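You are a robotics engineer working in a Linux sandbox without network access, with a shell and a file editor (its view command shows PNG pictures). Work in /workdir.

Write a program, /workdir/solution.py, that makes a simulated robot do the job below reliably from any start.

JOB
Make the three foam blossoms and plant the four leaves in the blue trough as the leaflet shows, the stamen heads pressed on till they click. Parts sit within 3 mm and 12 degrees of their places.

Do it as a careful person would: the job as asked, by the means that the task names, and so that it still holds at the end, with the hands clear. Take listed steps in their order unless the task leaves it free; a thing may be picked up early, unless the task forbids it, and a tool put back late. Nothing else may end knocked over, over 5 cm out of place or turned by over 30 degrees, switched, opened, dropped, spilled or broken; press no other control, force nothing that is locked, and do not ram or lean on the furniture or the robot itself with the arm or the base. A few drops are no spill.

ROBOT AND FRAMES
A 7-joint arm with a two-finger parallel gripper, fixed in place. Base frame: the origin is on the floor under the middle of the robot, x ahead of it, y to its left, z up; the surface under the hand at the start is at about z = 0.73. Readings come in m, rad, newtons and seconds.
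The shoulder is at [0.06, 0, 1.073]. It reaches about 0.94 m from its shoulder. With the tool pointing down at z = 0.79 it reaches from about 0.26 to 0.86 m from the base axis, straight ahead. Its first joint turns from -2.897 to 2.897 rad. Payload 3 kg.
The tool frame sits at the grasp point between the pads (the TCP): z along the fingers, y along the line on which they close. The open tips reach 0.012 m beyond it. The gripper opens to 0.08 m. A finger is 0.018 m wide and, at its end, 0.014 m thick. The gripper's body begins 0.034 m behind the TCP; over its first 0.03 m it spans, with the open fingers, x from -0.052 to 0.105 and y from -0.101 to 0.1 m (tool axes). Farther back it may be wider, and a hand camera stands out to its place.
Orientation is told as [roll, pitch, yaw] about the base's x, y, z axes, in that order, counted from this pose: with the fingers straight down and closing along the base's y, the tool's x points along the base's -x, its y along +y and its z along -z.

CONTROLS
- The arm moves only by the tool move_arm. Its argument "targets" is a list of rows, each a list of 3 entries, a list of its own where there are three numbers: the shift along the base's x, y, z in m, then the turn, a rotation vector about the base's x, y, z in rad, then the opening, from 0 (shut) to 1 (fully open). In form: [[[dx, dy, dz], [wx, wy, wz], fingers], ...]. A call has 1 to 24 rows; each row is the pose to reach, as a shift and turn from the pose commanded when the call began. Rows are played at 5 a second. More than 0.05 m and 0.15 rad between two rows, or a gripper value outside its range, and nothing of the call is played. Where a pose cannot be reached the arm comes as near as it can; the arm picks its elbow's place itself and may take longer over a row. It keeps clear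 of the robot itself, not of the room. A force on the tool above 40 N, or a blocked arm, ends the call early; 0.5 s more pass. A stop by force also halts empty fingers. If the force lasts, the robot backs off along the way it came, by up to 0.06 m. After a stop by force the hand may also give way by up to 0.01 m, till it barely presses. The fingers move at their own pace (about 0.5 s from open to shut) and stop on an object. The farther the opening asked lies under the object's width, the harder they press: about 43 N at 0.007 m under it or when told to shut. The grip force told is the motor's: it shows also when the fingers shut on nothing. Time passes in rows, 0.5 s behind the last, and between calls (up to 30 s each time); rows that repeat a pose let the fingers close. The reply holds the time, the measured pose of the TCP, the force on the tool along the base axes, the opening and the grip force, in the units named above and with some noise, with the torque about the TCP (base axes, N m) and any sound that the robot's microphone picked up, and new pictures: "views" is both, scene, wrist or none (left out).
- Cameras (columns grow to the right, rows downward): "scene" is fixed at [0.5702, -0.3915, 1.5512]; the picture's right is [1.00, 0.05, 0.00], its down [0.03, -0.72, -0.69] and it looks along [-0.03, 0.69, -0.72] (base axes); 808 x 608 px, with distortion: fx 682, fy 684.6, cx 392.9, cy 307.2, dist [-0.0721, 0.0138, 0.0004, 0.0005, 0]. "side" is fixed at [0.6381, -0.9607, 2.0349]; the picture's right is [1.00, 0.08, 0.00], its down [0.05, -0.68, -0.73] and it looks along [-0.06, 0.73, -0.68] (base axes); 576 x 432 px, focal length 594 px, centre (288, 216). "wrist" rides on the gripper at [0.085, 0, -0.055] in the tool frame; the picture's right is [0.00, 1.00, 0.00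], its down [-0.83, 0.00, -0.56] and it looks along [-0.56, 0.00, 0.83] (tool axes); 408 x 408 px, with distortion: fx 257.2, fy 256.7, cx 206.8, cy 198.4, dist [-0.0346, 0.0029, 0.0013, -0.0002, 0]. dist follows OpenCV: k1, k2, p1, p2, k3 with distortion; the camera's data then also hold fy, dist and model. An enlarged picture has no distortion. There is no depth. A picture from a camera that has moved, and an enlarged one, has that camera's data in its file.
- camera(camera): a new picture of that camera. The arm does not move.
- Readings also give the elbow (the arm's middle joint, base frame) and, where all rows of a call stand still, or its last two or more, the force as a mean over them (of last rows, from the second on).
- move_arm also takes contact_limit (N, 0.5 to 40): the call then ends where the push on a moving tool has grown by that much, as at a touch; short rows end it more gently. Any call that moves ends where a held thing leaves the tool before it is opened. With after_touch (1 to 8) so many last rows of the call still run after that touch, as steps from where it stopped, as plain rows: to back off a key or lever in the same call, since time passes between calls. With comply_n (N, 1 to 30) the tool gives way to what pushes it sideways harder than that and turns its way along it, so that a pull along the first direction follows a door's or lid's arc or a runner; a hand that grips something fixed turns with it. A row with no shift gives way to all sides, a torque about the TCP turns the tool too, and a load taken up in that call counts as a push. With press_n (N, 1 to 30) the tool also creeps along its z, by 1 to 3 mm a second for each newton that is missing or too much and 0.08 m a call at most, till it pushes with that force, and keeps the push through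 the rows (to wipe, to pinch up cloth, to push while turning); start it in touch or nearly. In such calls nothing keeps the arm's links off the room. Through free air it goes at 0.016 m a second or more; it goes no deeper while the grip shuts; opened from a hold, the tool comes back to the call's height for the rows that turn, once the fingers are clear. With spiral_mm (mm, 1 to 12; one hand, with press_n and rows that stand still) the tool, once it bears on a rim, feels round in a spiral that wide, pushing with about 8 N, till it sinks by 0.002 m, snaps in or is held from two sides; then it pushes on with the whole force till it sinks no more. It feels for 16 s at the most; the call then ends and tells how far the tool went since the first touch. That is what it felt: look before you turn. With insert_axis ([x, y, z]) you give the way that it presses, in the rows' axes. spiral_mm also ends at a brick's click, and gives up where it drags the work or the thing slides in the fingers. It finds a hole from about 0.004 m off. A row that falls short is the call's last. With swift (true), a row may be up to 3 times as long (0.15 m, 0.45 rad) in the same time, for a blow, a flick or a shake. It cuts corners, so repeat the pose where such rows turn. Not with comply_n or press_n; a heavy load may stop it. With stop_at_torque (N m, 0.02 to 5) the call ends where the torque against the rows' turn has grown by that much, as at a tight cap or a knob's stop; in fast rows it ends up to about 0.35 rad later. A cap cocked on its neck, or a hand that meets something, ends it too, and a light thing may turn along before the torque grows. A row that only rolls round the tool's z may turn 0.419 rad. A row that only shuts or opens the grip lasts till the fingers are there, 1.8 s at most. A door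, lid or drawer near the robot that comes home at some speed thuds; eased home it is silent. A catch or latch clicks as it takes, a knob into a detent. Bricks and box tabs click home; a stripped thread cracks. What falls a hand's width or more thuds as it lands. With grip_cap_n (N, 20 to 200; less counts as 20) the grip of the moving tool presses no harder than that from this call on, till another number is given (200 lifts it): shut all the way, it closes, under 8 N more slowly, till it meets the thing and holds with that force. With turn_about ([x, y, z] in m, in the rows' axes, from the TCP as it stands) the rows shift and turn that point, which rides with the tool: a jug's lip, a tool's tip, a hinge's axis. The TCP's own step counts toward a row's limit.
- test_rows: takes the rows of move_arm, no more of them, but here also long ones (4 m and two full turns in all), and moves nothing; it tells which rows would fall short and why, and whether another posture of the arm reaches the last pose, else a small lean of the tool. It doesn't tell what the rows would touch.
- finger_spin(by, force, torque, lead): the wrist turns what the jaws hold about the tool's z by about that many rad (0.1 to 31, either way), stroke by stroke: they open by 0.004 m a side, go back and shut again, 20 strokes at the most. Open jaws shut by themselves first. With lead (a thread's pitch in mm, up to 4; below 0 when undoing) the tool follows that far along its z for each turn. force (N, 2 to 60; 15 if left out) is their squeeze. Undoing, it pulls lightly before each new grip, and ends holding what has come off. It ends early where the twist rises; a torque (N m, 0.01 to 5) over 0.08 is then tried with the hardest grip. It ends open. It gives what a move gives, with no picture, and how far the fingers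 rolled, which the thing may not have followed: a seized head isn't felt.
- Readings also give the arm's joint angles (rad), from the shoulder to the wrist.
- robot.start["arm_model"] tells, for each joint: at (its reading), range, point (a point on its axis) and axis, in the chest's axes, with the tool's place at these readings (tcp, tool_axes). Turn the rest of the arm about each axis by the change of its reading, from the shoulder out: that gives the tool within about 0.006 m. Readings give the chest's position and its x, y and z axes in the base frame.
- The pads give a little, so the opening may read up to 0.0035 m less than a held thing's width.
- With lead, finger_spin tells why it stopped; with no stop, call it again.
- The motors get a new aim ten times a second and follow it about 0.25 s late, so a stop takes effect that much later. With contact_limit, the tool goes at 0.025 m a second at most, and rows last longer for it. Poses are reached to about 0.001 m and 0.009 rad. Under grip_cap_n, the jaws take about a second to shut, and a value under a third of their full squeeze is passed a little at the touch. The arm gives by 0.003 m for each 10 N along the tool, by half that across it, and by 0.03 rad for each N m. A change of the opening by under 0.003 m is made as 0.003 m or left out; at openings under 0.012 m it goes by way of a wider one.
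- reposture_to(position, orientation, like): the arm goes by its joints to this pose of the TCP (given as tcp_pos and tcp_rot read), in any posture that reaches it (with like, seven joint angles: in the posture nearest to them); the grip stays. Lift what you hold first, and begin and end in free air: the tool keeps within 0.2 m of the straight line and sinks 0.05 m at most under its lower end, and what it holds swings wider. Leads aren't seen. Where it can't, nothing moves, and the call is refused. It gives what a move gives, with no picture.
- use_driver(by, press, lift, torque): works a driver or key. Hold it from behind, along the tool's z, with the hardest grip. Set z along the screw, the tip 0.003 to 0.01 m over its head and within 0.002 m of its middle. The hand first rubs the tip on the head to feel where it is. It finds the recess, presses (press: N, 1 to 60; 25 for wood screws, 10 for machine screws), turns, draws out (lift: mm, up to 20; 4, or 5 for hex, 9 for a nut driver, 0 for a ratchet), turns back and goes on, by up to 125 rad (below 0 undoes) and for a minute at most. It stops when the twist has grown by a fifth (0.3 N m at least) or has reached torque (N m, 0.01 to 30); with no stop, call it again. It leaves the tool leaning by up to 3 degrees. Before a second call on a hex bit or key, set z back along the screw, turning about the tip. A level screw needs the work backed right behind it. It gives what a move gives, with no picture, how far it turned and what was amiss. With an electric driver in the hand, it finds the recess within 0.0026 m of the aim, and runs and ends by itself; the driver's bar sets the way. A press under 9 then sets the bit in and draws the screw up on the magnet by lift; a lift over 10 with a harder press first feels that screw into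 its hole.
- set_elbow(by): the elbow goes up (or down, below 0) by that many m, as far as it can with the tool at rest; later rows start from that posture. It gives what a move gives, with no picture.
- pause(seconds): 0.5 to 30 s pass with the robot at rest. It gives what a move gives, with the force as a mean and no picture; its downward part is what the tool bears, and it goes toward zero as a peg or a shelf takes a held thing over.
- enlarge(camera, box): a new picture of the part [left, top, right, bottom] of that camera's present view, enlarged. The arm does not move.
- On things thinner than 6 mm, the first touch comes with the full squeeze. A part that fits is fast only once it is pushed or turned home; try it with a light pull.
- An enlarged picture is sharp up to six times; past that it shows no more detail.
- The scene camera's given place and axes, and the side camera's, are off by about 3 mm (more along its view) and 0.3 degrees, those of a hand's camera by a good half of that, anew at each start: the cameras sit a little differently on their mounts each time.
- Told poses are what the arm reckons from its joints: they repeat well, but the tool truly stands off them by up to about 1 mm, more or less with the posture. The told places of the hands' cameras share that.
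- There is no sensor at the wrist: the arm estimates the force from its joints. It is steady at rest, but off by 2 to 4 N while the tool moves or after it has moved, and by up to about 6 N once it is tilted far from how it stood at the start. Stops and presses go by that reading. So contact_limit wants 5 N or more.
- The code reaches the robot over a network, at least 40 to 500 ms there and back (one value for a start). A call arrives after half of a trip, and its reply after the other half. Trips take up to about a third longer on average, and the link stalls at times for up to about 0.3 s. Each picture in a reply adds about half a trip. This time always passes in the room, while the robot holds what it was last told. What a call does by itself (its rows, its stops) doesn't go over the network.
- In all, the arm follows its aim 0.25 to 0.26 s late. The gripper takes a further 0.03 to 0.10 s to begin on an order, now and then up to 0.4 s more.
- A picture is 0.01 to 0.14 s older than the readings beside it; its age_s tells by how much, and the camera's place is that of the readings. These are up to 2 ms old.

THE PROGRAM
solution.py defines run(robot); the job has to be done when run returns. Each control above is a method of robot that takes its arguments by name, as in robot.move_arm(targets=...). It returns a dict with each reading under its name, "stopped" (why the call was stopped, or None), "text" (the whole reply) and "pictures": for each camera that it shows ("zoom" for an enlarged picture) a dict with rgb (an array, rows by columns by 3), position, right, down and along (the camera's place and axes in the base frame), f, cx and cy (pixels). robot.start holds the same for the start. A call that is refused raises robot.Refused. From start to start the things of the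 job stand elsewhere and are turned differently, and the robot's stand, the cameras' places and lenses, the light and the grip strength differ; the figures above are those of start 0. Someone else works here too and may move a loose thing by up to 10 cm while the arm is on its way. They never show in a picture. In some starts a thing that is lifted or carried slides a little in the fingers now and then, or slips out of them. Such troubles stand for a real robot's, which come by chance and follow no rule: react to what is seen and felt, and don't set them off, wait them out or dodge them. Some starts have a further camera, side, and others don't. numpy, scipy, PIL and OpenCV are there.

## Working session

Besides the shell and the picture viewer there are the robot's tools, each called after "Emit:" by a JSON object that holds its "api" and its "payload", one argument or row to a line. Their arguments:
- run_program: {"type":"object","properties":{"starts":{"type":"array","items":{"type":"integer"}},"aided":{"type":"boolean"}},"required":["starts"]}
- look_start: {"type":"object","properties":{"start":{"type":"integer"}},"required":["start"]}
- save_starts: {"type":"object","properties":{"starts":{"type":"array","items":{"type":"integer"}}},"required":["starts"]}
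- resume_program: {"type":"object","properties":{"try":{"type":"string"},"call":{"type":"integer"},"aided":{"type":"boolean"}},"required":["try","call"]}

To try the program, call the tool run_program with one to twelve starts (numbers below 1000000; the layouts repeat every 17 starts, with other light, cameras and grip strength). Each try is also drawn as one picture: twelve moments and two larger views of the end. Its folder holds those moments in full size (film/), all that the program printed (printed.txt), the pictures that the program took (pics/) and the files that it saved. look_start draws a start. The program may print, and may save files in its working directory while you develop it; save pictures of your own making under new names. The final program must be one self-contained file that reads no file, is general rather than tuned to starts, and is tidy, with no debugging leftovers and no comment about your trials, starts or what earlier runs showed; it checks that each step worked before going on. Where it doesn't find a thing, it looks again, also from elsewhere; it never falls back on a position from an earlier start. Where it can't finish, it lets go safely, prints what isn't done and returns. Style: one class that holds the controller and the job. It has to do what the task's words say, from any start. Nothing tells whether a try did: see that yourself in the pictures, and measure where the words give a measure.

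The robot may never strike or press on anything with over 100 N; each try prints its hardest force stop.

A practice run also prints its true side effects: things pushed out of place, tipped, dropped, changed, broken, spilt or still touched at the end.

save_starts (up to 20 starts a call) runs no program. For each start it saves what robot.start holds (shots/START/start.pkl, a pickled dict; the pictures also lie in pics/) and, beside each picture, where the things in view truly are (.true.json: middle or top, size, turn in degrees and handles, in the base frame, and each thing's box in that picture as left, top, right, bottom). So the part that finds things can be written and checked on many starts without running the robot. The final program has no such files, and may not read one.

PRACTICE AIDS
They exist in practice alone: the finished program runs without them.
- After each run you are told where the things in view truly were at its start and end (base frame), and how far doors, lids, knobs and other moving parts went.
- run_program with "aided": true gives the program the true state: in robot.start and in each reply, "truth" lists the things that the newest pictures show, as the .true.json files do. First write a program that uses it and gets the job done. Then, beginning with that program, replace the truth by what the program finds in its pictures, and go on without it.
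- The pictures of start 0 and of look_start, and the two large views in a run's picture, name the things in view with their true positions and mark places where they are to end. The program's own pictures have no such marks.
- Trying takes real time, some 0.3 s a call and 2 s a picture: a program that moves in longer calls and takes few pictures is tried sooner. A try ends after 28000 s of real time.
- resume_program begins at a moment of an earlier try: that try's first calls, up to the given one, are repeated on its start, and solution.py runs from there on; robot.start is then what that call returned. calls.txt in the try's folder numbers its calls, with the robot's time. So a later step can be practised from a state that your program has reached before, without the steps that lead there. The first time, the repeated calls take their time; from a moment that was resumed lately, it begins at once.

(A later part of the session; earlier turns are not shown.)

```bash
cd /workdir; ls; wc -l src/*; cat src/r_hand.py
```

```text
__pycache__
b.sh
base.py
cal38.pkl
chk1.py
chk10.py
chk11.py
chk12.py
chk13.py
chk14.py
chk15.py
chk16.py
chk17.py
chk18.py
chk19.py
chk2.py
chk20.py
chk21.py
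chk22.py
chk23.py
chk24.py
chk25.py
chk26.py
chk27.py
chk28.py
chk29.py
chk3.py
chk30.py
chk31.py
chk32.py
chk33.py
chk34.py
chk35.py
chk36.py
chk37.py
chk38.py
chk4.py
chk5.py
chk6.py
chk7.py
chk8.py
chk9.py
dbg.py
dev.py
ed1.py
ed10.py
ed11.py
ed12.py
ed13.py
ed2.py
ed3.py
ed4.py
ed5.py
ed6.py
ed7.py
ed8.py
ed9.py
ev.sh
fit2.py
fit3.py
fit4.py
fit5.py
fit6.py
fit_trough.py
hand1.py
hd1.py
hd2.py
hd3.py
hd4.py
hd5.py
hd6.py
last.sh
layouts.pkl
lg.sh
mem.py
mk.py
mont.py
off.py
off2.py
off3.py
off4.py
off5.py
pics
q1.py
q2.py
runs
seg.sh
shapes.pkl
shapes2.pkl
shots
solution.py
src
src_032
src_033
src_037
src_038
src_039
src_043
st.py
start0
sub.py
t1.py
t2.py
t3.py
tl.py
trough0.pkl
trough1.pkl
troughs.pkl
tw.py
v
vw1.py
which
xbase.py
   142 src/a_geom.py
    68 src/b_kit.py
   115 src/c_view.py
    65 src/d_fit.py
    92 src/e_find.py
    71 src/f_arm.py
   141 src/g_room.py
    63 src/h_parts.py
   258 src/i_search.py
   331 src/j_grasp.py
   332 src/p_ctrl.py
    99 src/q_job.py
   413 src/r_hand.py
     4 src/z_run.py
  2194 total

    # ------------------------------------------------------------ handling

    def go(self, goal, posture):
        """Goes through free air to the pose, in a posture like the given one."""
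        self.travel(solve(self.arm, goal, posture[None], 12)[0][0])
        if not self.move(goal, rest=1):
            raise Trouble("the hand met something")

    def come_over(self, point):
        """Brings the tool to the point, pointing down."""
        tools = np.array([pose(point) @ spin(yaw) @ POINTING_DOWN for yaw in range(0, 360, 30)])
        postures, cost = self.best_postures(tools, self.things())
        cost += 9 * (hand_gap(tools, self.opening, self.things()) < 0)
        self.go(tools[cost.argmin()], postures[cost.argmin()])

    def take(self, part, placing):
        """Has a last look at the part from just over it, grips it and lifts it."""
        grasp, name = placing.grasp, NAMES[part.kind]
        self.set_fingers(grasp.spread)
        self.go(part.pose @ grasp.tools @ pose(UP * -APPROACH), placing.first)
        view, flat = behind(self.snap(middle_of(part), 0.045), self.others(part)), lies_flat(part)
        fit = refine(MODELS[part.kind], part.pose, [view], (2.5, 1.5, 1, 0.7, 0.5), shift=(0.6, 0.6, 0.15),
                     tilt=0.4, twist=1, axes=np.eye(3) if flat else None)
        if fit.fit < 0.55:
            raise Trouble(f"the {name} is not where it was")
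        part.pose, goal = fit.pose, fit.pose @ grasp.tools
        lowest = room_gap(apply(goal, np.concatenate([box_corners(box) for box in finger_boxes(self.opening)]))).min()
        goal = shifted(goal, UP * np.clip(0.5 * MM - lowest, 0, 2 * MM))
        self.align(goal @ pose(UP * -0.02))
        if not self.move(goal, 0.005, 1, contact_limit=10) and distance(self.tool, goal) > 3 * MM:
            self.move(goal @ pose(UP * -APPROACH), 0.008)
            raise Trouble(f"the fingers met something beside the {name}")
        self.grip(part, grasp)
        self.loose = [other for other in self.loose if other is not part]
        self.held, part.grasp = part, grasp
        part.in_hand = part.seat = grasp.askew @ inverse(self.tool) @ part.pose
        self.lift()
        self.study_held(measured=False)

    def grip(self, part, grasp):
        """Closes the fingers; anew if they went too deep into a calyx, whose pointed sepals would lodge in the pads."""
        self.set_fingers(grasp.grip)
        for _ in range(3):
            if part.kind == "calyx" and self.reply["grip_width"] < grasp.grip - 0.8 * MM:
                self.set_fingers(grasp.spread)
                self.set_fingers(grasp.grip)

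    def lift(self):
        """Lifts the held part, and draws it aside on the way where a planted leaf hangs over it or over the hand."""
        start, things, load, ways = self.tool, self.things(), part_points(self.held, self.held.in_hand), []
        sizes, nearest = (12, 24, 36) if self.held.pose[2, 3] < -0.012 else (), cKDTree(things)
        for aside in [0 * UP] + [size * bearing(degrees) for size in sizes for degrees in range(0, 360, 45)]:
            corners = np.outer((12, 22, 45), UP) + np.outer((0, 1, 1), aside)
            tools = np.array([shifted(start, shift) for shift in chain_points(corners, 5)])
            gap = np.minimum(hand_gap(tools, self.opening, things), nearest.query(carried(tools, load))[0].min(1))
            if not aside.any() or solve(self.arm, tools[-1], self.posture[None], 10)[1][0]:
                ways.append((np.sum(np.maximum(0, 7 - gap / MM) ** 2) + np.linalg.norm(aside) / 4, corners))
        for shift in min(ways, key=lambda way: way[0])[1]:
            self.move(shifted(start, shift * MM), 0.006, 1)

    def gripping(self):
        return self.reply["finger_force"] > 0.45 and self.reply["grip_width"] > 0.4 * MM

    def check_hold(self):
        self.held.pose = self.tool @ self.held.in_hand
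        if not self.gripping():
            raise Trouble(f"the {NAMES[self.held.kind]} is not in the fingers")

    def study_held(self, measured=True):
        """Measures how the part sits in the fingers; gives how far it has shifted there."""
        self.check_hold()
        part, before, width = self.held, self.held.in_hand, self.reply["grip_width"]
        view = behind(self.snap(middle_of(part), 0.022 if part.kind == "head" else 0.04), self.others())
        by_shank = part.kind == "leaf" and 4 * MM < width < SHANK
        squash = 0.93 - width / (SHANK if by_shank else part.grasp.width) if by_shank or part.kind in LAYERS else 0
        fit = held_fit(part.kind, part.seat, without_holes(view, self.trough), max(0, squash), measured)
        if fit.fit < 0.5:
            raise Trouble(f"the {NAMES[part.kind]} can't be made out in the fingers")
        part.in_hand, part.seat = inverse(view.tool) @ fit.pose, fit.seat
        if by_shank and abs(part.in_hand[1, 2]) < 0.12:
            part.in_hand = pose(part.in_hand[:3, 3] * [1, 0, 1],
                                frame(part.in_hand[:3, 2] * [1, 0, 1], part.in_hand[:3, 0]))
        part.pose = view.tool @ part.in_hand
        return distance(before, part.in_hand) + 0.012 * np.linalg.norm(rotation_between(before, part.in_hand))

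    def hover(self, slot, aside):
        """Brings the held part over the best target that its seat in the fingers allows."""
        part, measured = self.held, False
        for tries_left in range(5, -1, -1):
            grasp = Record(tools=inverse(part.in_hand)[None], cost=np.zeros(1), spread=part.grasp.spread[None])
            placing = self.best_placing(part, grasp, self.targets(slot, part))
            if not placing:
                raise Trouble(f"no way to set the {NAMES[part.kind]} down")
            target = placing.target
            self.go(shifted(target.pose, target.way * (target.rise + HOVER)) @ inverse(part.in_hand), placing.last)
            if self.study_held() > 2 * MM and tries_left:
                continue
            slack = np.zeros(3) if target.role == "rest" else self.slack(target.pose[:3, 3])
            if slack is not None or measured or not tries_left:
                break
            self.follow_trough()
            measured = True
        aside = frame(target.way, (self.tool @ self.camera)[:3, 2])[:, :2] @ aside
        target.pose = shifted(target.pose, (0 if slack is None else slack) - aside)
        self.align(shifted(target.pose, target.way * (target.rise + HOVER)) @ inverse(part.in_hand))
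        return target

    def lower(self, target):
        """Lowers the held part to the target. False, and back up, if it missed the pin or the hole:
        foam then gives way in the fingers, while a head stops the hand."""
        part, start, width = self.held, self.tool, self.reply["grip_width"]
        goal = target.pose @ inverse(part.in_hand)
        if target.rise > 0:
            entered = shifted(goal, target.way * max(0.0, target.rise - 4.5 * MM))
            self.move(entered, 0.004, 1, contact_limit=7)
            wedged = part.kind in LAYERS and self.reply["grip_width"] > width + 0.9 * MM
            if distance(self.tool, entered) > 2.5 * MM or wedged or part.kind != "head" and self.study_held() > 3 * MM:
                self.move(start, 0.005, 1)
                self.study_held()
                return False
        self.move(goal, 0.005, 1, contact_limit=7)
        return True

    def press(self, slot):
        """Presses on the stamen head with the tips of the shut fingers, step by step, till it clicks."""
        self.set_fingers(0)
        top = (self.trough @ slot.pose)[:3, 3] + UP * (HEAD_HEIGHT + PAD_TIP)
        self.come_over(top + UP * 0.015)
        self.move(shifted(self.tool, top + UP * 0.005 - self.tool[:3, 3]), 0.005, 2)
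        clicks, idle, steps = self.clicks, self.reply["wrist_force"][2], 0
        while (self.clicks == clicks and steps < 13 and self.reply["wrist_force"][2] - idle < 30
               and self.tool[2, 3] > top[2] - 0.006 and not self.reply["stopped"]):
            self.step(-2 * MM)
            steps += 1
        self.step(steps * 2 * MM + 0.015)

    def tamp(self, slot):
        """Pushes down a layer that has stuck on its pin, with a finger on either side of the pin."""
        self.set_fingers(0.007)
        hub = (self.trough @ slot.pose)[:3, 3] + UP * (HUBS[slot.kind][1] * MM + PAD_TIP)
        self.come_over(np.r_[hub[:2], slot.mouth + PAD_TIP + 0.015])
        start = self.tool
        self.move(pose(hub + UP * 0.3 * MM, start[:3, :3]), 0.005, 1, contact_limit=9)
        self.move(start, 0.008)

    def turn_leaf(self, part, degrees):
        """Swings a leaf round in its hole, with its blade between the open fingers. False if there is no room."""
        hole, play = part.pose[:3, 3], np.sign(degrees) * FORK_PLAY
        fixed, loose = self.fixed_points(), self.loose_points(part)
        sweep = [swung(part.pose @ FORKS.tools, hole, share * (degrees + play)) for share in np.linspace(0, 1, 5)]
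        postures, cost = self.reach_costs(sweep[0])
        for tools in sweep:
            cost += (lean_cost(self.arm, tools) + crowding_cost(tools, FORKS.spread, fixed, loose)) / 2
            cost[~solve(self.arm, tools, postures, 10)[1]] = np.inf
        if np.isinf(cost.min()):
            return False
        sweep = [tools[cost.argmin()] for tools in sweep]
        self.set_fingers(FORKS.spread[0])
        self.go(backed_off(sweep[0]), postures[cost.argmin()])
        for tool in sweep + [swung(sweep[-1], hole, -play)]:
            if not self.move(tool, 0.005, 1, contact_limit=8):
                break
        part.pose = swung(part.pose, hole, degrees)
        self.move(backed_off(self.tool), 0.008, 1)
        return True

    def let_go(self):
        part = self.held
        self.set_fingers(part.grasp.spread)
        self.held, part.pose = None, self.tool @ part.in_hand
        self.loose.append(part)
        if part.kind == "calyx" and part.pose[2, 3] > 0.02:
            self.wipe_off(part)
        self.move(backed_off(self.tool), 0.008, 1)

    def wipe_off(self, part):
        """A calyx that follows a finger on its stem has a sepal lodged in the pad: slides the finger down past it."""
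        view, across = self.snap(middle_of(part), 0.04), self.tool[:3, 1]
        fit = max((refine(MODELS["calyx"], shifted(part.pose, across * aside * MM), [view], shift=1.5, tilt=4, twist=8)
                   for aside in (0, -5.5, 5.5)), key=lambda fit: fit.fit)
        aside = (fit.pose[:3, 3] - part.pose[:3, 3]) @ across
        if fit.fit > 0.7 and abs(aside) > 3.5 * MM:
            self.move(shifted(self.tool, UP * -0.011), 0.001, 2, leeway=0.02)
            self.move(shifted(self.tool, across * aside), 0.002, 1)

    def put(self, slot):
        """Sets the held part down in the slot or on its way there, and gives the target."""
        for aside in TRIES:
            target = self.hover(slot, aside * (1.7 if slot.kind == "leaf" else 1))
            if self.lower(target):
                self.let_go()
                return target
        raise Trouble(f"the {NAMES[self.held.kind]} keeps missing its place")

    def recover(self):
        """Gets the hand free and empty after a step that failed, and finds out where the part is."""
        part = self.held
        self.step(0.03, 4)
        if part and self.gripping():
            spot = self.free_spots(self.tool[:3, 3])[0]
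            self.come_over(spot + UP * 0.075)
            lowest = min(part_points(part, self.tool @ part.in_hand)[:, 2].min(), self.tool[2, 3] - PAD_TIP)
            self.move(shifted(self.tool, UP * (spot[2] + 0.004 - lowest)), 0.005, 1, contact_limit=6)
            self.let_go()
            self.scan(spot)
        elif part:
            self.held = None
            self.set_fingers(part.grasp.spread + 0.01)
            known = sum(other.kind == part.kind and other.sure for other in self.loose)
            self.scan(middle_of(part) * [1, 1, 0] + UP * MAT[2, 1])
            if sum(other.kind == part.kind and other.sure for other in self.loose) <= known:
                self.survey()

    # ------------------------------------------------------------ the job

    def pick_out(self, slot):
        """A loose part for the slot, whose pose is known well enough to take it; first those in the way."""
        def effort(part):
            middle = middle_of(part)
            in_the_way = 20 * over_trough(part) + 2 * (box_gap(middle, LANE) < 0)
            return (0.5 * self.setbacks(part) + 0.2 * np.linalg.norm(middle - slot.pose[:3, 3])
                    + 3 * (not part.sure) - in_the_way)

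        searches = 0
        for _ in range(12):
            choice = [part for part in self.loose if COLOURS[part.kind] == COLOURS[slot.kind]
                      and (part.kind == slot.kind if part.sure else self.setbacks(part) < 3 + searches)]
            if not choice:
                if searches == 2:
                    break
                searches += 1
                self.search()
                continue
            part = min(choice, key=effort)
            point = middle_of(part)
            if lies_flat(part) and not self.setbacks(part):
                part.pose = levelled(part.pose, support_height(point))
                return part
            self.inspect(point)
            near = [part for part in self.loose if np.linalg.norm(middle_of(part) - point) < 0.042]
            found = [part for part in near if part.kind == slot.kind and part.sure]
            if found:
                return min(found, key=effort)
            self.awkward.append(point)
            if part.sure:
                self.scan(point)
        raise Missing(f"no {NAMES[slot.kind]} was found")

    def sits_well(self, part, slot, from_here=True):
        """Measures a part that was let go, if need be from two sides; whether it is in its place."""
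        views, head = [], part.kind == "head"
        slopes, reaches = ((35, 50), FINE_REACHES) if head else ((60, 90), REACHES)
        for here in (from_here and not head, False):
            middle = apply(self.trough @ slot.pose, MODELS[part.kind].middle)
            views.append(self.snap(middle, 0.04) if here else self.look(middle, 0.04, 0.14, views, slopes))
            slack = self.slack(middle)
            if slack is None and not here:
                self.follow_trough()
            place = shifted(self.trough @ slot.pose, np.zeros(3) if slack is None else slack)
            guesses = [place, part.pose] + [place @ spin(yaw) for yaw in (-14, 14, -28, 28) if not head]
            view = behind(views[-1], self.others(part))
            fit = max((refine(MODELS[part.kind], T, [view], reaches, shift=(1, 1, 0.3), tilt=3, twist=8)
                       for T in guesses), key=lambda fit: fit.fit)
            part.sure = fit.fit > 0.5 or part.sure and len(views) > 1
            if fit.fit > 0.5:
                part.pose = fit.pose
                if is_at(part.kind, fit.pose, place, AT_FIRST if from_here or self.only_leaves() else AT_LAST):
                    return True
        return False

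    def threaded(self, part, slot):
        """Whether the part is in the slot's hole or on its pin."""
        place = self.trough @ slot.pose
        off = np.abs(part.pose[:3, 3] - place[:3, 3]) / MM
        return (part.sure and np.hypot(*off[:2]) < 2.5 and off[2] < (2.5 if part.kind == "leaf" else 30)
                and angle(part.pose[:3, 2], UP) < 12)

    def ease(self, part, slot):
        """Turns a leaf that points amiss, or tamps a layer that sits too high; whether there was need to."""
        place = self.trough @ slot.pose
        twist = wrapped(heading(place[:3, 0]) - heading(part.pose[:3, 0]), SYMMETRY[part.kind])
        if part.kind == "leaf":
            return 4 < abs(twist) < 70 and self.turn_leaf(part, twist)
        if part.kind in LAYERS and part.pose[2, 3] > place[2, 3] + 3 * AT_FIRST * MM and abs(twist) < 12 * AT_FIRST:
            self.tamp(slot)
            return True
        return False

    def secure(self, part, slot, from_here=False):
        """Plants a part that is in its place, or can be eased into it; whether it did."""
        for tries_left in (2, 1, 0):
            well = self.sits_well(part, slot, from_here and tries_left == 2)
            if not (tries_left and self.threaded(part, slot) and self.ease(part, slot)):
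                break
        if well:
            self.plant(part, slot)
        return well

    def only_leaves(self):
        return all(part.kind == "leaf" for part in self.planted.values())

    def plant(self, part, slot):
        self.loose = [other for other in self.loose if other is not part]
        self.planted[slot.name], self.awkward, part.sure = part, [], True

    def carry(self, slot):
        """Takes a part as far towards the slot as one grasp allows. One that lies amiss on the slot's blossom is only
        laid aside, so that the layer under it can be looked at."""
        part, clicks = self.pick_out(slot), self.clicks
        if slot.name and self.threaded(part, slot) and self.secure(part, slot):
            return
        on_blossom = slot.below and distance(part.pose, self.trough @ slot.pose) < 0.045 and part.pose[2, 3] > 0.025
        goal = anywhere(part) if on_blossom else slot
        try:
            placing = self.plan(part, goal)
        finally:
            self.awkward.append(middle_of(part))
        self.take(part, placing)
        if self.put(goal).role != "home":
            return self.review(slot.below) if on_blossom else None
        if part.kind == "head" and self.clicks > clicks:
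            self.plant(part, slot)
        else:
            self.secure(part, slot, True)

    def review(self, slot):
        """Looks whether a part is still in its place; if it isn't, it counts as loose again."""
        self.loose.append(self.planted.pop(slot.name))
        self.secure(self.loose[-1], slot)

    def attempt(self, step, slot):
        """Tries a step. Where it fails, the hand is got free for the next."""
        for action in (lambda: step(slot), self.recover, self.recover):
            with suppress(Trouble, self.robot.Refused):
                return action()
        return self.recover()

    def fill(self, slot):
        """Brings a part to the slot, by way of other places where that takes a new grasp, and presses a head on."""
        clicks, presses = self.clicks, 0
        for tries in range(1, 28):
            if slot.below and slot.below.name not in self.planted:
                self.fill(slot.below)
            elif slot.name not in self.planted:
                self.attempt(self.carry if tries % 5 else self.clear_trough, slot)
            elif slot.kind != "head" or self.clicks > clicks:
                return
            elif presses == 5:
                return print(f"No click was heard from the {slot.name}.")
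            else:
                presses += 1
                self.attempt(self.press, slot)
                if self.clicks == clicks:
                    self.attempt(self.review, slot)
        raise Trouble(f"the {slot.name} could not be put in place")

    def set_aside(self, part):
        self.attempt(self.carry, anywhere(part))

    def clear_trough(self, slot):
        """Looks for parts that have fallen into the trough, and takes out those that the slot has no use for."""
        for x in (-0.08, 0.08):
            self.scan(apply(self.trough, (x, 0, 0)), 0.09)
        for part in [part for part in self.loose if part.sure and part.kind != slot.kind and over_trough(part)]:
            self.set_aside(part)

    def clear_lane(self):
        """Fetches the parts from behind the trough while the stems are bare, as the blossoms would bar the way."""
        for _ in range(8):
            barred = [part for part in self.loose
                      if part.sure and part.kind != "calyx" and box_gap(middle_of(part), LANE) < 0]
            if barred:
                self.set_aside(barred[0])

    def complete(self, kind):
        """Does one step of the leaflet, and makes good what has come out of place by its end."""
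        slots = [slot for slot in make_slots() if slot.kind == kind]
        for _ in range(4):
            for slot in slots:
                if slot.name not in self.planted:
                    self.fill(slot)
            for slot in slots if kind != "head" else []:
                self.attempt(self.review, slot)
            if all(slot.name in self.planted for slot in slots):
                return
        raise Trouble(f"a {NAMES[kind]} does not stay in place")

    def withdraw(self):
        """Sets down what may still be in the fingers, and takes the hand well away from the work."""
        if self.held:
            with suppress(Trouble):
                self.move(shifted(self.tool, UP * (BENCH[2, 1] - self.tool[2, 3])), 0.005, contact_limit=6)
            self.set_fingers(self.held.grasp.spread)
            self.held = None
        self.step(0.04)
        if self.planted:
            with suppress(Trouble, self.robot.Refused):
                self.come_over(PARKING)

    def build(self):
        try:
            self.find_trough()
            self.survey()
            self.complete("leaf")
            self.clear_lane()
            for kind in (*LAYERS, "head", "leaf"):
                self.complete(kind)
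        except (Trouble, Missing, self.robot.Refused) as trouble:
            print(f"Stopped: {trouble}.")
        self.withdraw()
        undone = [slot.name for slot in make_slots() if slot.name not in self.planted]
        print("Not done: " + ", ".join(undone) if undone else "All parts are in place.")
```

```bash
cd /workdir; cat src/p_ctrl.py src/z_run.py dbg.py t1.py
```

```text
# ---------------------------------------------------------------- the controller and the job

# Where to look for loose parts (mm), and where the hand rests at the end, in the trough's frame.
SURVEY = ((-440, 60), (-440, -160), (-250, -160), (-250, 60), (0, 90), (-70, -160), (110, -160), (240, 70),
          (290, -160), (430, -160), (430, 70))
PARKING = np.array([0, -160, 220]) * MM


class Trouble(Exception):
    """A step that could not be done as planned."""


class Missing(Exception):
    """A part that is nowhere to be seen."""


class Florist:
    """The controller and the job. Poses are kept in the frame in which the trough was found,
    which stands at self.world in the robot's base frame."""

    def __init__(self, robot):
        self.robot = robot
        self.trough, self.clicks = np.eye(4), 0
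        self.mount, self.bias, self.zeros = np.eye(4), np.zeros(6), np.zeros(7)
        self.set_world(np.eye(4), robot.start)
        self.lens = robot.start["pictures"]["wrist"]
        self.camera = inverse(self.tool) @ make_view(self.lens).told
        self.opening = FULL_OPENING
        self.loose, self.planted, self.held, self.awkward = [], {}, None, []
        self.leaflet = LEAFLET + np.array([(-60, 40), (0, 0), (0, 0)]) * MM
        self.random = np.random.default_rng(0)

    # ------------------------------------------------------------ moving

    def set_world(self, world, reply):
        self.world, self.arm = world, make_arm(self.robot.start, world)
        self.note(reply)

    def true_pose(self, told, posture):
        """Where the tool is, given its told pose in the base frame, as the joints' zeros are a little off."""
        reckoned, true = forward(self.arm, np.array([posture, posture + self.zeros]))[0]
        return true @ inverse(reckoned) @ inverse(self.world) @ told

    def note(self, reply):
        self.reply, self.posture = reply, np.array(reply["joint angles"])
        self.told = pose(reply["tcp_pos"], Rotation.from_euler("xyz", reply["tcp_rot"]).as_matrix()) @ POINTING_DOWN
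        self.tool = self.true_pose(self.told, self.posture)
        self.clicks += bool(re.search("heard:.*(snap|click)", reply.get("text", "")))

    def move(self, goal, pace=0.04, rest=0, leeway=0.01, **limits):
        """Goes straight to the goal, at so many metres a row. False if it was stopped by a touch."""
        for _ in range(8):
            shift = self.world[:3, :3] @ (goal[:3, 3] - self.tool[:3, 3])
            roll = self.world[:3, :3] @ rotation_between(self.tool, goal)
            count = int(max(np.linalg.norm(shift) / pace, np.linalg.norm(roll) / 0.14)) + 1
            shares = np.minimum(np.arange(1, count + rest + 1) / count, 1)[:24]
            rows = [[list(shift * share), list(roll * share), self.opening / FULL_OPENING] for share in shares]
            self.note(self.robot.move_arm(targets=rows, **limits))
            stopped = self.reply["stopped"]
            if stopped and "held thing" not in stopped:
                return False
            if not stopped and shares[-1] == 1:
                break
        if distance(self.tool, goal) > leeway:
            raise Trouble("a pose is out of reach")
        return True

    def align(self, goal):
        """Comes as near to the goal as the arm can."""
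        for _ in range(4):
            if not self.move(goal, 0.005, 1) or distance(self.tool, goal) < 0.45 * MM:
                break

    def step(self, rise, rows=3, **limits):
        """Shifts the arm's aim up or down, wherever the tool itself has got to."""
        row = [[0, 0, rise], [0, 0, 0], self.opening / FULL_OPENING]
        self.note(self.robot.move_arm(targets=[row] * rows, **limits))

    def set_fingers(self, opening, force=20):
        self.opening = float(np.clip(opening, 0, FULL_OPENING))
        for _ in range(4):
            self.step(0, 5, grip_cap_n=force)
            if not self.reply["stopped"]:
                break

    def fixed_points(self):
        return np.concatenate([apply(self.trough, TROUGH_POINTS), leaflet_ends(self.leaflet)]
                              + [part_points(part) for part in self.planted.values()])

    def loose_points(self, but=None):
        return np.concatenate([np.zeros((0, 3))] + [part_points(part) for part in self.loose if part is not but])

    def things(self):
        """Points of the stems and of all parts that are not in the hand."""
        return np.concatenate([self.fixed_points(), self.loose_points()])

    def path_gap(self, path):
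        """The least room along a path of postures, relative to what is wanted there."""
        steps = np.concatenate([np.linspace(a, b, int(np.abs(b - a).max() / 0.025) + 2)
                                for a, b in zip(path, path[1:])])
        tools, things = forward(self.arm, steps)[0], self.things()
        gap = np.minimum(hand_gap(tools, self.opening, things), arm_gap(self.arm, steps, things))
        if self.held:
            load = carried(tools, part_points(self.held, self.held.in_hand)[::3])
            gap = np.minimum(gap, np.minimum(room_gap(load), cKDTree(things).query(load)[0] - 3 * MM).min(1))
        gone = np.r_[0, np.cumsum(np.abs(np.diff(steps, axis=0)).max(1))]
        wanted = np.minimum(0.03, np.minimum(gap[0] + 0.1 * gone, gap[-1] + 0.1 * (gone[-1] - gone)))
        return float((gap - wanted).min())

    def raised(self, posture, height):
        tool = forward(self.arm, posture[None])[0][0]
        inward = unit((self.arm.points[0] - tool[:3, 3]) * [1, 1, 0])
        return solve(self.arm, shifted(tool, (UP + 0.15 * inward) * height), posture[None], 15)[0][0]

    def arch(self, first, last):
        """Postures in short steps after the first, up to the last, with which the tool does not sag."""
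        steps = np.linspace(first, last, int(np.abs(last - first).max() / 0.9) + 2)
        tools = forward(self.arm, steps)[0]
        tools[:, 2, 3] = np.maximum(tools[:, 2, 3], np.linspace(*tools[[0, -1], 2, 3], len(steps)))
        return [*solve(self.arm, tools, steps, 10, 0)[0][1:-1], last]

    def route(self, posture):
        routes = []
        for first, second in ((0, 0), (0.04, 0.04), (0.09, 0.03), (0.03, 0.09), (0.1, 0.1), (0.17, 0.17), (0.27, 0.27)):
            via = [self.raised(self.posture, first), self.raised(posture, second)] if first else []
            path = [self.posture]
            for corner in via + [posture]:
                path += self.arch(path[-1], corner)
            routes.append((self.path_gap(path), path))
            if routes[-1][0] > -3 * MM:
                return path
        gap, path = max(routes, key=lambda route: route[0])
        if gap < -20 * MM:
            raise Trouble("no free way")
        return path

    def travel(self, posture):
        """Goes to the posture through free air, by the joints where the robot will, else in short straight moves."""
        for step in self.route(posture)[1:]:
            try:
                free = self.swing(step)
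            except self.robot.Refused:
                tools = forward(self.arm, np.linspace(self.posture, step, 5)[1:])[0]
                free = all(self.move(tool, leeway=0.06) for tool in tools)
            if not free:
                raise Trouble("the arm was stopped on its way")

    def swing(self, posture):
        """Goes to the posture by the joints. False if it was stopped by a touch. Where a part seems to leave
        the fingers, they close anew, as the foam may only have given way."""
        goal = self.world @ forward(self.arm, posture[None])[0][0] @ POINTING_DOWN
        angles = Rotation.from_matrix(goal[:3, :3]).as_euler("xyz")
        for _ in range(3):
            self.note(self.robot.reposture_to(position=list(goal[:3, 3]), orientation=list(angles), like=list(posture)))
            if "held thing" not in (self.reply["stopped"] or ""):
                break
            self.set_fingers(self.opening)
            if self.held:
                self.check_hold()
        return not self.reply["stopped"]

    def best_postures(self, tools, things):
        """For each pose the easiest posture that reaches it and keeps clear, and its cost."""
        postures, reached = postures_for(self.arm, tools, self.posture)
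        clear = arm_gap(self.arm, postures.reshape(-1, 7), things).reshape(reached.shape) > 0
        cost = 0.12 * np.linalg.norm(postures - self.posture, axis=2) + strain(self.arm, postures)
        cost = np.where(reached & clear, cost, np.inf)
        return postures[np.arange(len(tools)), cost.argmin(1)], cost.min(1)

    # ------------------------------------------------------------ looking

    def snap(self, point, radius):
        """An enlarged picture of the hand camera, of so many metres round the point."""
        lens, size = self.lens, len(self.lens["rgb"])
        local = apply(inverse(self.tool @ self.camera), point)
        depth = max(local[2], 0.03)
        half = int(np.clip(radius / depth * lens["f"], size / 12, size / 2))
        u, v = np.clip(local[:2] / depth * lens["f"] + [lens["cx"], lens["cy"]], half, size - half).astype(int).tolist()
        reply = self.robot.enlarge(camera="wrist", box=[u - half, v - half, u + half, v + half])
        view = make_view(reply["pictures"]["zoom"])
        view.posture, view.opening = self.posture, self.reply["grip_width"]
        return self.placed(view)

    def placed(self, view):
        """The view with the true places of the hand and its camera, and with what may stand in its way."""
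        view.tool = self.true_pose(nudged(view.told, -self.bias) @ inverse(self.camera), view.posture)
        view.eye = view.tool @ self.camera @ self.mount
        view.screens = [(view.tool, np.concatenate([finger_boxes(view.opening), PALM[:1]])),
                        (self.trough, TROUGH[None]), (np.eye(4), RACK[None]), (SHEAR, self.leaflet[None])]
        return view

    def others(self, part=None):
        """The parts whose poses are known, but for this one."""
        return [other for other in (*self.planted.values(), *self.loose) if other.sure and other is not part]

    def trough_view(self, view, trough):
        """The view with the parts left out that might be mistaken for the edges of the trough, if it stands so."""
        shown = [make_part(part.kind, trough @ inverse(self.trough) @ part.pose, True)
                 for part in self.planted.values()]
        shown += [make_part(self.held.kind, view.tool @ self.held.in_hand, True)] if self.held else []
        view = behind(view, shown + self.loose)
        view.screens = [view.screens[0], (trough, TROUGH[None] + [6 * MM, -6 * MM]), *view.screens[2:]]
        return view

    def slack(self, point):
        """How far the trough stands off its reckoned place, which differs a little with the arm's posture;
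        None if it isn't there."""
        view = self.trough_view(self.snap(point, 0.11), self.trough)
        fit = refine(MODELS["trough"], self.trough, [view], (2, 1.2, 0.7, 0.5), shift=0.6, tilt=0.01, twist=0.01)
        there = fit.fit > 0.7 and distance(fit.pose, self.trough) < 1.5 * MM
        return fit.pose[:3, 3] - self.trough[:3, 3] if there else None

    def follow_trough(self):
        """Measures the trough anew, as it stands loose, and takes along what is in it."""
        views, fits = [], []
        for reach in (0.3, 0.22):
            views.append(self.look(self.trough[:3, 3], 0.17, reach, views, (60, 90)))
        for guess in (self.trough, inverse(self.world) @ spotted_trough(views[0], self.world).pose):
            T = levelled(trough_near(bare(views[0]), guess).pose, 0)
            fits.append(refine(MODELS["trough"], T, [self.trough_view(view, T) for view in views],
                               shift=1, tilt=0.01, twist=0.5))
        best = max(fits, key=lambda fit: fit.fit)
        if best.fit < 0.6:
            raise Trouble("the trough was lost from sight")
        shift = levelled(best.pose, 0) @ inverse(self.trough)
        for part in self.planted.values():
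            part.pose = shift @ part.pose
        self.trough = shift @ self.trough

    def look(self, point, radius, reach=0.16, earlier=(), slopes=(55, 90), pointing=None):
        """Takes the camera to a free place within reach of the point, unlike the earlier views, for a picture."""
        tools = np.array([spin(yaw) @ POINTING_DOWN @ turn([0, pitch, 0]) @ turn([roll, 0, 0])
                          for yaw in range(0, 360, 30) for pitch in (-0.3, 0, 0.3, 0.6, 0.9)
                          for roll in (-0.4, 0, 0.4)])
        eyes = tools @ self.camera
        tools[:, :3, 3] = point - reach * eyes[:, :3, 2] - eyes[:, :3, 3]
        sights, things = eyes[:, :3, 2], self.things()
        slope = np.degrees(np.arcsin(-sights[:, 2]))
        cost = np.abs(slope - np.clip(slope, *slopes)) / 20 + self.random.random(len(tools)) / 20
        for view in earlier:
            cost += np.maximum(0, 40 - np.degrees(np.arccos(sights @ unit(point - view.eye[:3, 3]) * 0.999))) / 15
        if pointing is not None:
            cost += 8 * np.linalg.norm(tools[:, :3, 2] - pointing, axis=1) ** 2
        for side in ((0.02, 0, 0), (-0.02, 0, 0), (0, 0.02, 0), (0, -0.02, 0)):
            cost += screened(point - reach * sights, point + side, ROOM[2:4]) / 2
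        cost += 0.1 * np.arccos(np.clip((np.einsum("nij,ij->n", tools[:, :3, :3], self.tool[:3, :3]) - 1) / 2, -1, 1))
        usable = np.flatnonzero(within_reach(self.arm, tools) & (hand_gap(tools, self.opening, things) > 0.015))
        usable = usable[np.argsort(cost[usable])[:30]]
        if len(usable):
            postures, effort = self.best_postures(tools[usable], things)
            if np.isfinite(effort.min()):
                self.travel(postures[np.argmin(cost[usable] + effort)])
                self.step(0, 1)
                return self.snap(point, radius)
        if reach > 0.45:
            raise Trouble("no place to look from")
        return self.look(point, radius, reach + 0.05, earlier, slopes, pointing)

    def find_trough(self):
        """Finds the trough with the room's cameras, then measures it and the hand camera's seat from near by."""
        for name in ("scene", "side", "wrist"):
            if name not in self.robot.start["pictures"]:
                continue
            view = make_view(self.robot.camera(camera=name)["pictures"][name])
            best = spotted_trough(view, np.eye(4))
            if best.fit > 0.5 and self.measure_trough(levelled(best.pose, SOIL_HEIGHT)):
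                view.eye = inverse(best.pose) @ view.told
                return self.find_leaflet(view)
        raise Trouble("the trough was not found")

    def measure_trough(self, world):
        """Looks at the trough with the hand leaning every way, which also tells the errors of camera and arm."""
        self.mount, self.zeros = np.eye(4), np.zeros(7)
        self.set_world(world, self.reply)
        views = [self.look(UP * 0.02, 0.15, 0.3, pointing=-UP)]
        tools = [self.told]
        self.set_world(world @ levelled(trough_near(views[0], np.eye(4)).pose, 0), self.reply)
        for lean, degrees in ((50, 50), (50, 90), (50, 130), (50, 170), (50, 220), (0, 180), (50, 270), (50, 320),
                              (50, 10), (0, 0)):
            pointing = unit(bearing(degrees) * np.tan(np.radians(lean)) - UP)
            views.append(self.look(np.array([-0.09 * bearing(degrees)[0], 0, 0.02]), 0.09, 0.18, pointing=pointing))
            tools.append(self.told)
        self.camera, self.bias = camera_seat(tools, [view.told for view in views], self.camera)
        for _ in range(2):
            shift, seat, zeros = calibrate([bare(self.placed(view)) for view in views], self.arm)
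            self.mount, self.zeros = self.mount @ seat, self.zeros + zeros
            self.set_world(self.world @ shift, self.reply)
        return edge_fit(MODELS["trough"], np.eye(4), [bare(self.placed(view)) for view in views]) > 0.7

    def find_leaflet(self, overview):
        """Narrows down the room that is left free for the leaflet."""
        views = [overview, self.look(np.array([0.19, 0.15, -0.03]), 0.1, 0.24, slopes=(60, 90))]
        views[-1].screens.pop()
        best = max((refine(MODELS["leaflet"], pose((x, 0, 0)), views, (8, 5, 3, 2), shift=4, tilt=0.3, twist=0.5)
                    for x in np.arange(-0.06, 0.04, 0.01)), key=lambda fit: fit.fit)
        if best.fit > 0.6:
            self.leaflet = LEAFLET + np.array([best.pose[0, 3] + np.array([-6, 6]) * MM, (0, 0), (0, 0)])

    def sort_out(self, views, point, radius):
        """Replaces what was known of the loose parts about the point by what the views show."""
        self.loose = [part for part in self.loose if np.linalg.norm((middle_of(part) - point)[:2]) > radius]
        known = [make_part("stems", self.trough, True)] + self.others()
        self.loose = merged(self.loose, parts_in(views, known, self.random))

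    def scan(self, point, radius=0.11):
        self.sort_out([self.look(point, 0.15, 0.27, slopes=(80, 90))], point, radius)

    def survey(self, scatter=0.0):
        """Looks over the whole work place for loose parts."""
        self.loose = []
        for x, y in SURVEY + self.random.normal(size=(len(SURVEY), 2)) * scatter:
            self.scan(np.array([x, y, -35]) * MM, 0)

    def search(self):
        """Looks everywhere again, from other places, and also round the stems."""
        self.survey(25)
        for collar in STEMS:
            self.inspect(apply(self.trough, np.array(collar) * MM))

    def inspect(self, point):
        """Finds anew, from two sides, what lies about the point."""
        views = []
        for _ in range(2):
            views.append(self.look(point, 0.06, 0.16, views))
        self.sort_out(views, point, 0.042)
        for slot in make_slots():
            if slot.kind == "head" and slot.name not in self.planted and slot.below.name in self.planted:
                centre = self.planted[slot.below.name].pose[:3, 3]
                if np.linalg.norm(centre - point) < 0.05:
                    self.loose = merged(self.loose, heads_in_blossom(views, centre))


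def run(robot):
    Florist(robot).build()


import pickle,sys,time,traceback,os
np.set_printoptions(precision=4,suppress=True,linewidth=170)
cv2.setNumThreads(1)
_log=open('log.txt','w'); _t0=time.time(); _n=[0]; _last={}
def log(*a): print(*a,file=_log,flush=True)
def desc(T): return 'xyz%s yaw%.1f tilt%.1f'%(np.round(T[:3,3]/MM,1),heading(T[:3,0]),angle(T[:3,2],UP))
def pack(v):
    d=dict(vars(v)); d.pop('lab'); d.pop('owner',0); d['depth0']=cv2.imencode('.png',np.minimum(d.pop('depth')*1e4,65000).astype(np.uint16))[1]; d['rgb']=cv2.imencode('.png',v.rgb)[1]; return d
def show(view,items,text=''):
    im=view.rgb[...,::-1].copy()
    for k,(m,T) in enumerate(items):
        for u in contour(view,m,T)[1]: cv2.circle(im,tuple(np.round(u*8).astype(int).tolist()),4,[(0,0,255),(255,0,255),(255,128,0)][k%3],-1,cv2.LINE_AA,3)
    _n[0]+=1; cv2.putText(im,'%d %s'%(_n[0],text),(2,16),0,.6,(255,255,255),2); cv2.imwrite('d%03d.jpg'%_n[0],im); pickle.dump((pack(view),[T for m,T in items]),open('d%03d.pkl'%_n[0],'wb')); return 'd%03d'%_n[0]
def state(f):
    r=f.reply; return '#%d t%.0f tcp%s ln%.0f w%.1f g%.1f F%s'%(f.robot.n,r['time_s'],np.round(f.tool[:3,3]/MM,1),angle(f.tool[:3,2],-UP),r['grip_width']/MM,r['finger_force'],np.round(f.world[:3,:3].T@r['wrist_force'],1))
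def wrap(name,after=None,before=None,failed=None):
    old=getattr(Florist,name)
    def new(self,*a,**k):
        t=time.process_time()
        if before: before(self,*a,**k)
        try: r=old(self,*a,**k)
        except Trouble as e:
            if not hasattr(e,'seen'): e.seen=1; log('  !!',name,e,'|',state(self),failed(self,*a) if failed else '')
            raise
        if after: after(self,r,time.process_time()-t,*a,**k)
        return r
    setattr(Florist,name,new)
_refine=refine
def refine(*a,**k):
    r=_refine(*a,**k); F=_last.setdefault('fits',[]); F.append(Record(**vars(r),model=a[0],views=a[2])); del F[:-60]; return r
def _snap(f,r,*a,**k): _last['view']=r
wrap('snap',_snap)
def lastfits(kind):
    F=[f for f in _last.get('fits',[]) if f.model is MODELS[kind]]; return [f for f in F if f.views[-1].rgb is F[-1].views[-1].rgb]
def bestfit(kind='trough'): return max(lastfits(kind),key=lambda f:f.fit,default=Record(fit=0,pose=np.eye(4),squash=0,views=[_last['view']]))
def showbest(kind,text):
    b=bestfit(kind); return 'fit%.2f n%d sq%.2f '%(b.fit,len(lastfits(kind)),b.squash)+' '.join(show(v,[(MODELS[kind],squashed(b.pose,v.tool[:3,1],b.squash)),(MODELS['trough'],v.screens[1][0])],text) for v in b.views)
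wrap('plan',lambda f,r,t,part,slot: log(' plan %.1fs'%t,desc(part.pose),'->',r.target.role,desc(r.target.pose),'c%.1f'%r.cost,'G',np.round(r.grasp.tools[:3,3]/MM,1),'th%.0f ln%.0f w%.0f'%(angle(r.grasp.tools[:3,2],-UP),angle((part.pose@r.grasp.tools)[:3,2],-UP),r.grasp.width/MM)),failed=lambda f,p,s:desc(p.pose))
def _held(f,r,t,**k):
    p=f.held; log('  held moved%.1f'%(r/MM),np.round(p.in_hand[:3,3]/MM,1),desc(p.pose),showbest(p.kind,'held'),state(f))
wrap('study_held',_held,failed=lambda f:showbest(f.held.kind,'held?'))
wrap('take',failed=lambda f,p,pl:showbest(p.kind,'take?'))
def _sort(f,r,t,views,point,radius):
    L=[p for p in f.loose if in_picture(views[-1],pixels(views[-1],middle_of(p)))]
    if radius==0: [show(v,[(MODELS[p.kind],p.pose) for p in L if p.sure],'look') for v in views]; return
    log(' look%d %.1fs'%(len(views),t),np.round(point/MM),' '.join('%s%s%s'%(p.kind,'' if p.sure else '?',np.round(middle_of(p)[:2]/MM).astype(int)) for p in L),[show(v,[(MODELS[p.kind],p.pose) for p in L if p.sure],'look') for v in views])
wrap('sort_out',_sort)
wrap('survey',lambda f,r,t,*a: log('survey',{k:sum(p.kind==k and p.sure for p in f.loose) for k in COLOURS},'clues',sum(not p.sure for p in f.loose)))
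wrap('find_leaflet',lambda f,r,t,v: log('leaflet',f.leaflet[0]/MM))
wrap('hover',lambda f,r,t,*a: log('  hover',r.role,desc(r.pose)))
wrap('lower',lambda f,r,t,T: log('  lower',r,state(f)))
wrap('press',lambda f,r,t,*a: log('  press',f.clicks,state(f)))
wrap('review',before=lambda f,slot: log(' review',slot.name,'#%d'%f.robot.n))
wrap('go'); wrap('put'); wrap('carry'); wrap('look')
wrap('sits_well',lambda f,r,t,p,slot,*a: log('  SITS' if r else '  !! sits badly','d%.1f a%.1f/%.1f'%(distance(p.pose,f.trough@slot.pose)/MM,*tilt_and_twist(p.kind,p.pose,f.trough@slot.pose)),desc(p.pose),showbest(p.kind,'sits')))
wrap('pick_out',before=lambda f,slot: (log('== %s cpu%.0f real%.0f'%(slot.name,time.process_time(),time.time()-_t0),state(f)),save(f)))
wrap('recover',lambda f,r,t: log('  recovered',state(f)))
wrap('travel')
wrap('wipe_off',lambda f,r,t,*a: log('  wiped',showbest('calyx','wipe'),state(f)) if distance(f.tool,_last['from'])>.002 else 0,before=lambda f,p:_last.update({'from':f.tool}))
wrap('turn_leaf',lambda f,r,t,p,d: log('  turned',r,'%.1f'%d,state(f)))
wrap('tamp',lambda f,r,t,*a: log('  tamped',state(f)))
wrap('grip',lambda f,r,t,*a: log('  grip',state(f)))
wrap('lift',lambda f,r,t: log('  lifted aside',np.round((f.tool[:2,3]-_last['from'][:2,3])/MM)) if np.linalg.norm(f.tool[:2,3]-_last['from'][:2,3])>.005 else 0,before=lambda f:_last.update({'from':f.tool}))
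wrap('slack',lambda f,r,t,*a: log('  slack',np.round(r/MM,1),'fit%.2f'%bestfit().fit) if r is not None else log('  NO SLACK',np.round(bestfit().pose[:3,3]/MM,1),showbest('trough','slack')))
wrap('follow_trough',lambda f,r,t: log('  TROUGH',desc(f.trough)))
CAP=2800
class Counted:
    def __init__(s,robot,n=0,start=None): s.r,s.n,s.Refused=robot,n,robot.Refused; s.start=start or robot.start
    def __getattr__(s,name):
        def call(**k):
            s.n+=1
            if s.n>CAP: raise Missing('call cap')
            try: r=getattr(s.r,name)(**k)
            except s.Refused as e: log('    REFUSED',s.n,name,e,'from',np.array(getattr(s,'q',[])),'to',np.array(k.get('like',[])),np.array(k.get('position',[]))); raise
            if 'joint angles' in r: s.q=r['joint angles']
            if 'heard' in r['text']: log('    SOUND',s.n,[l for l in r['text'].split('\n') if 'heard' in l])
            if r.get('stopped'): log('    stop',s.n,r['stopped'][:90])
            return r
        return call
def save(f):
    d={k:v for k,v in vars(f).items() if k not in('robot','lens')}; d['reply']=None
    pickle.dump(d,open('s%04d.pkl'%f.robot.n,'wb'))
def restore(robot,run,n):
    st=pickle.load(open('/workdir/runs/%s/start.pkl'%run,'rb'))
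    f=Florist(Counted(robot,n,st)); vars(f).update(pickle.load(open('/workdir/runs/%s/s%04d.pkl'%(run,n),'rb'))); f.note(f.robot.pause(seconds=.5)); pickle.dump(st,open('start.pkl','wb')); return f
def fresh(robot):
    st=dict(robot.start); st['pictures']={'wrist':st['pictures']['wrist'],'scene':None}; pickle.dump(st,open('start.pkl','wb')); return Florist(Counted(robot))
def carry_on(f,kinds=("leaf","lane",*LAYERS,"head","leaf")):
    try:
        for kind in kinds: f.clear_lane() if kind=="lane" else f.complete(kind)
    except (Trouble,Missing) as e: log('GAVE UP',e); print('GAVE UP',e)
    globals()['CAP']=1e9; f.withdraw()
    log('END',len(f.planted),state(f)); print('planted',len(f.planted))
def run(robot):
    f=fresh(robot); f.find_trough(); f.survey(); carry_on(f)
```

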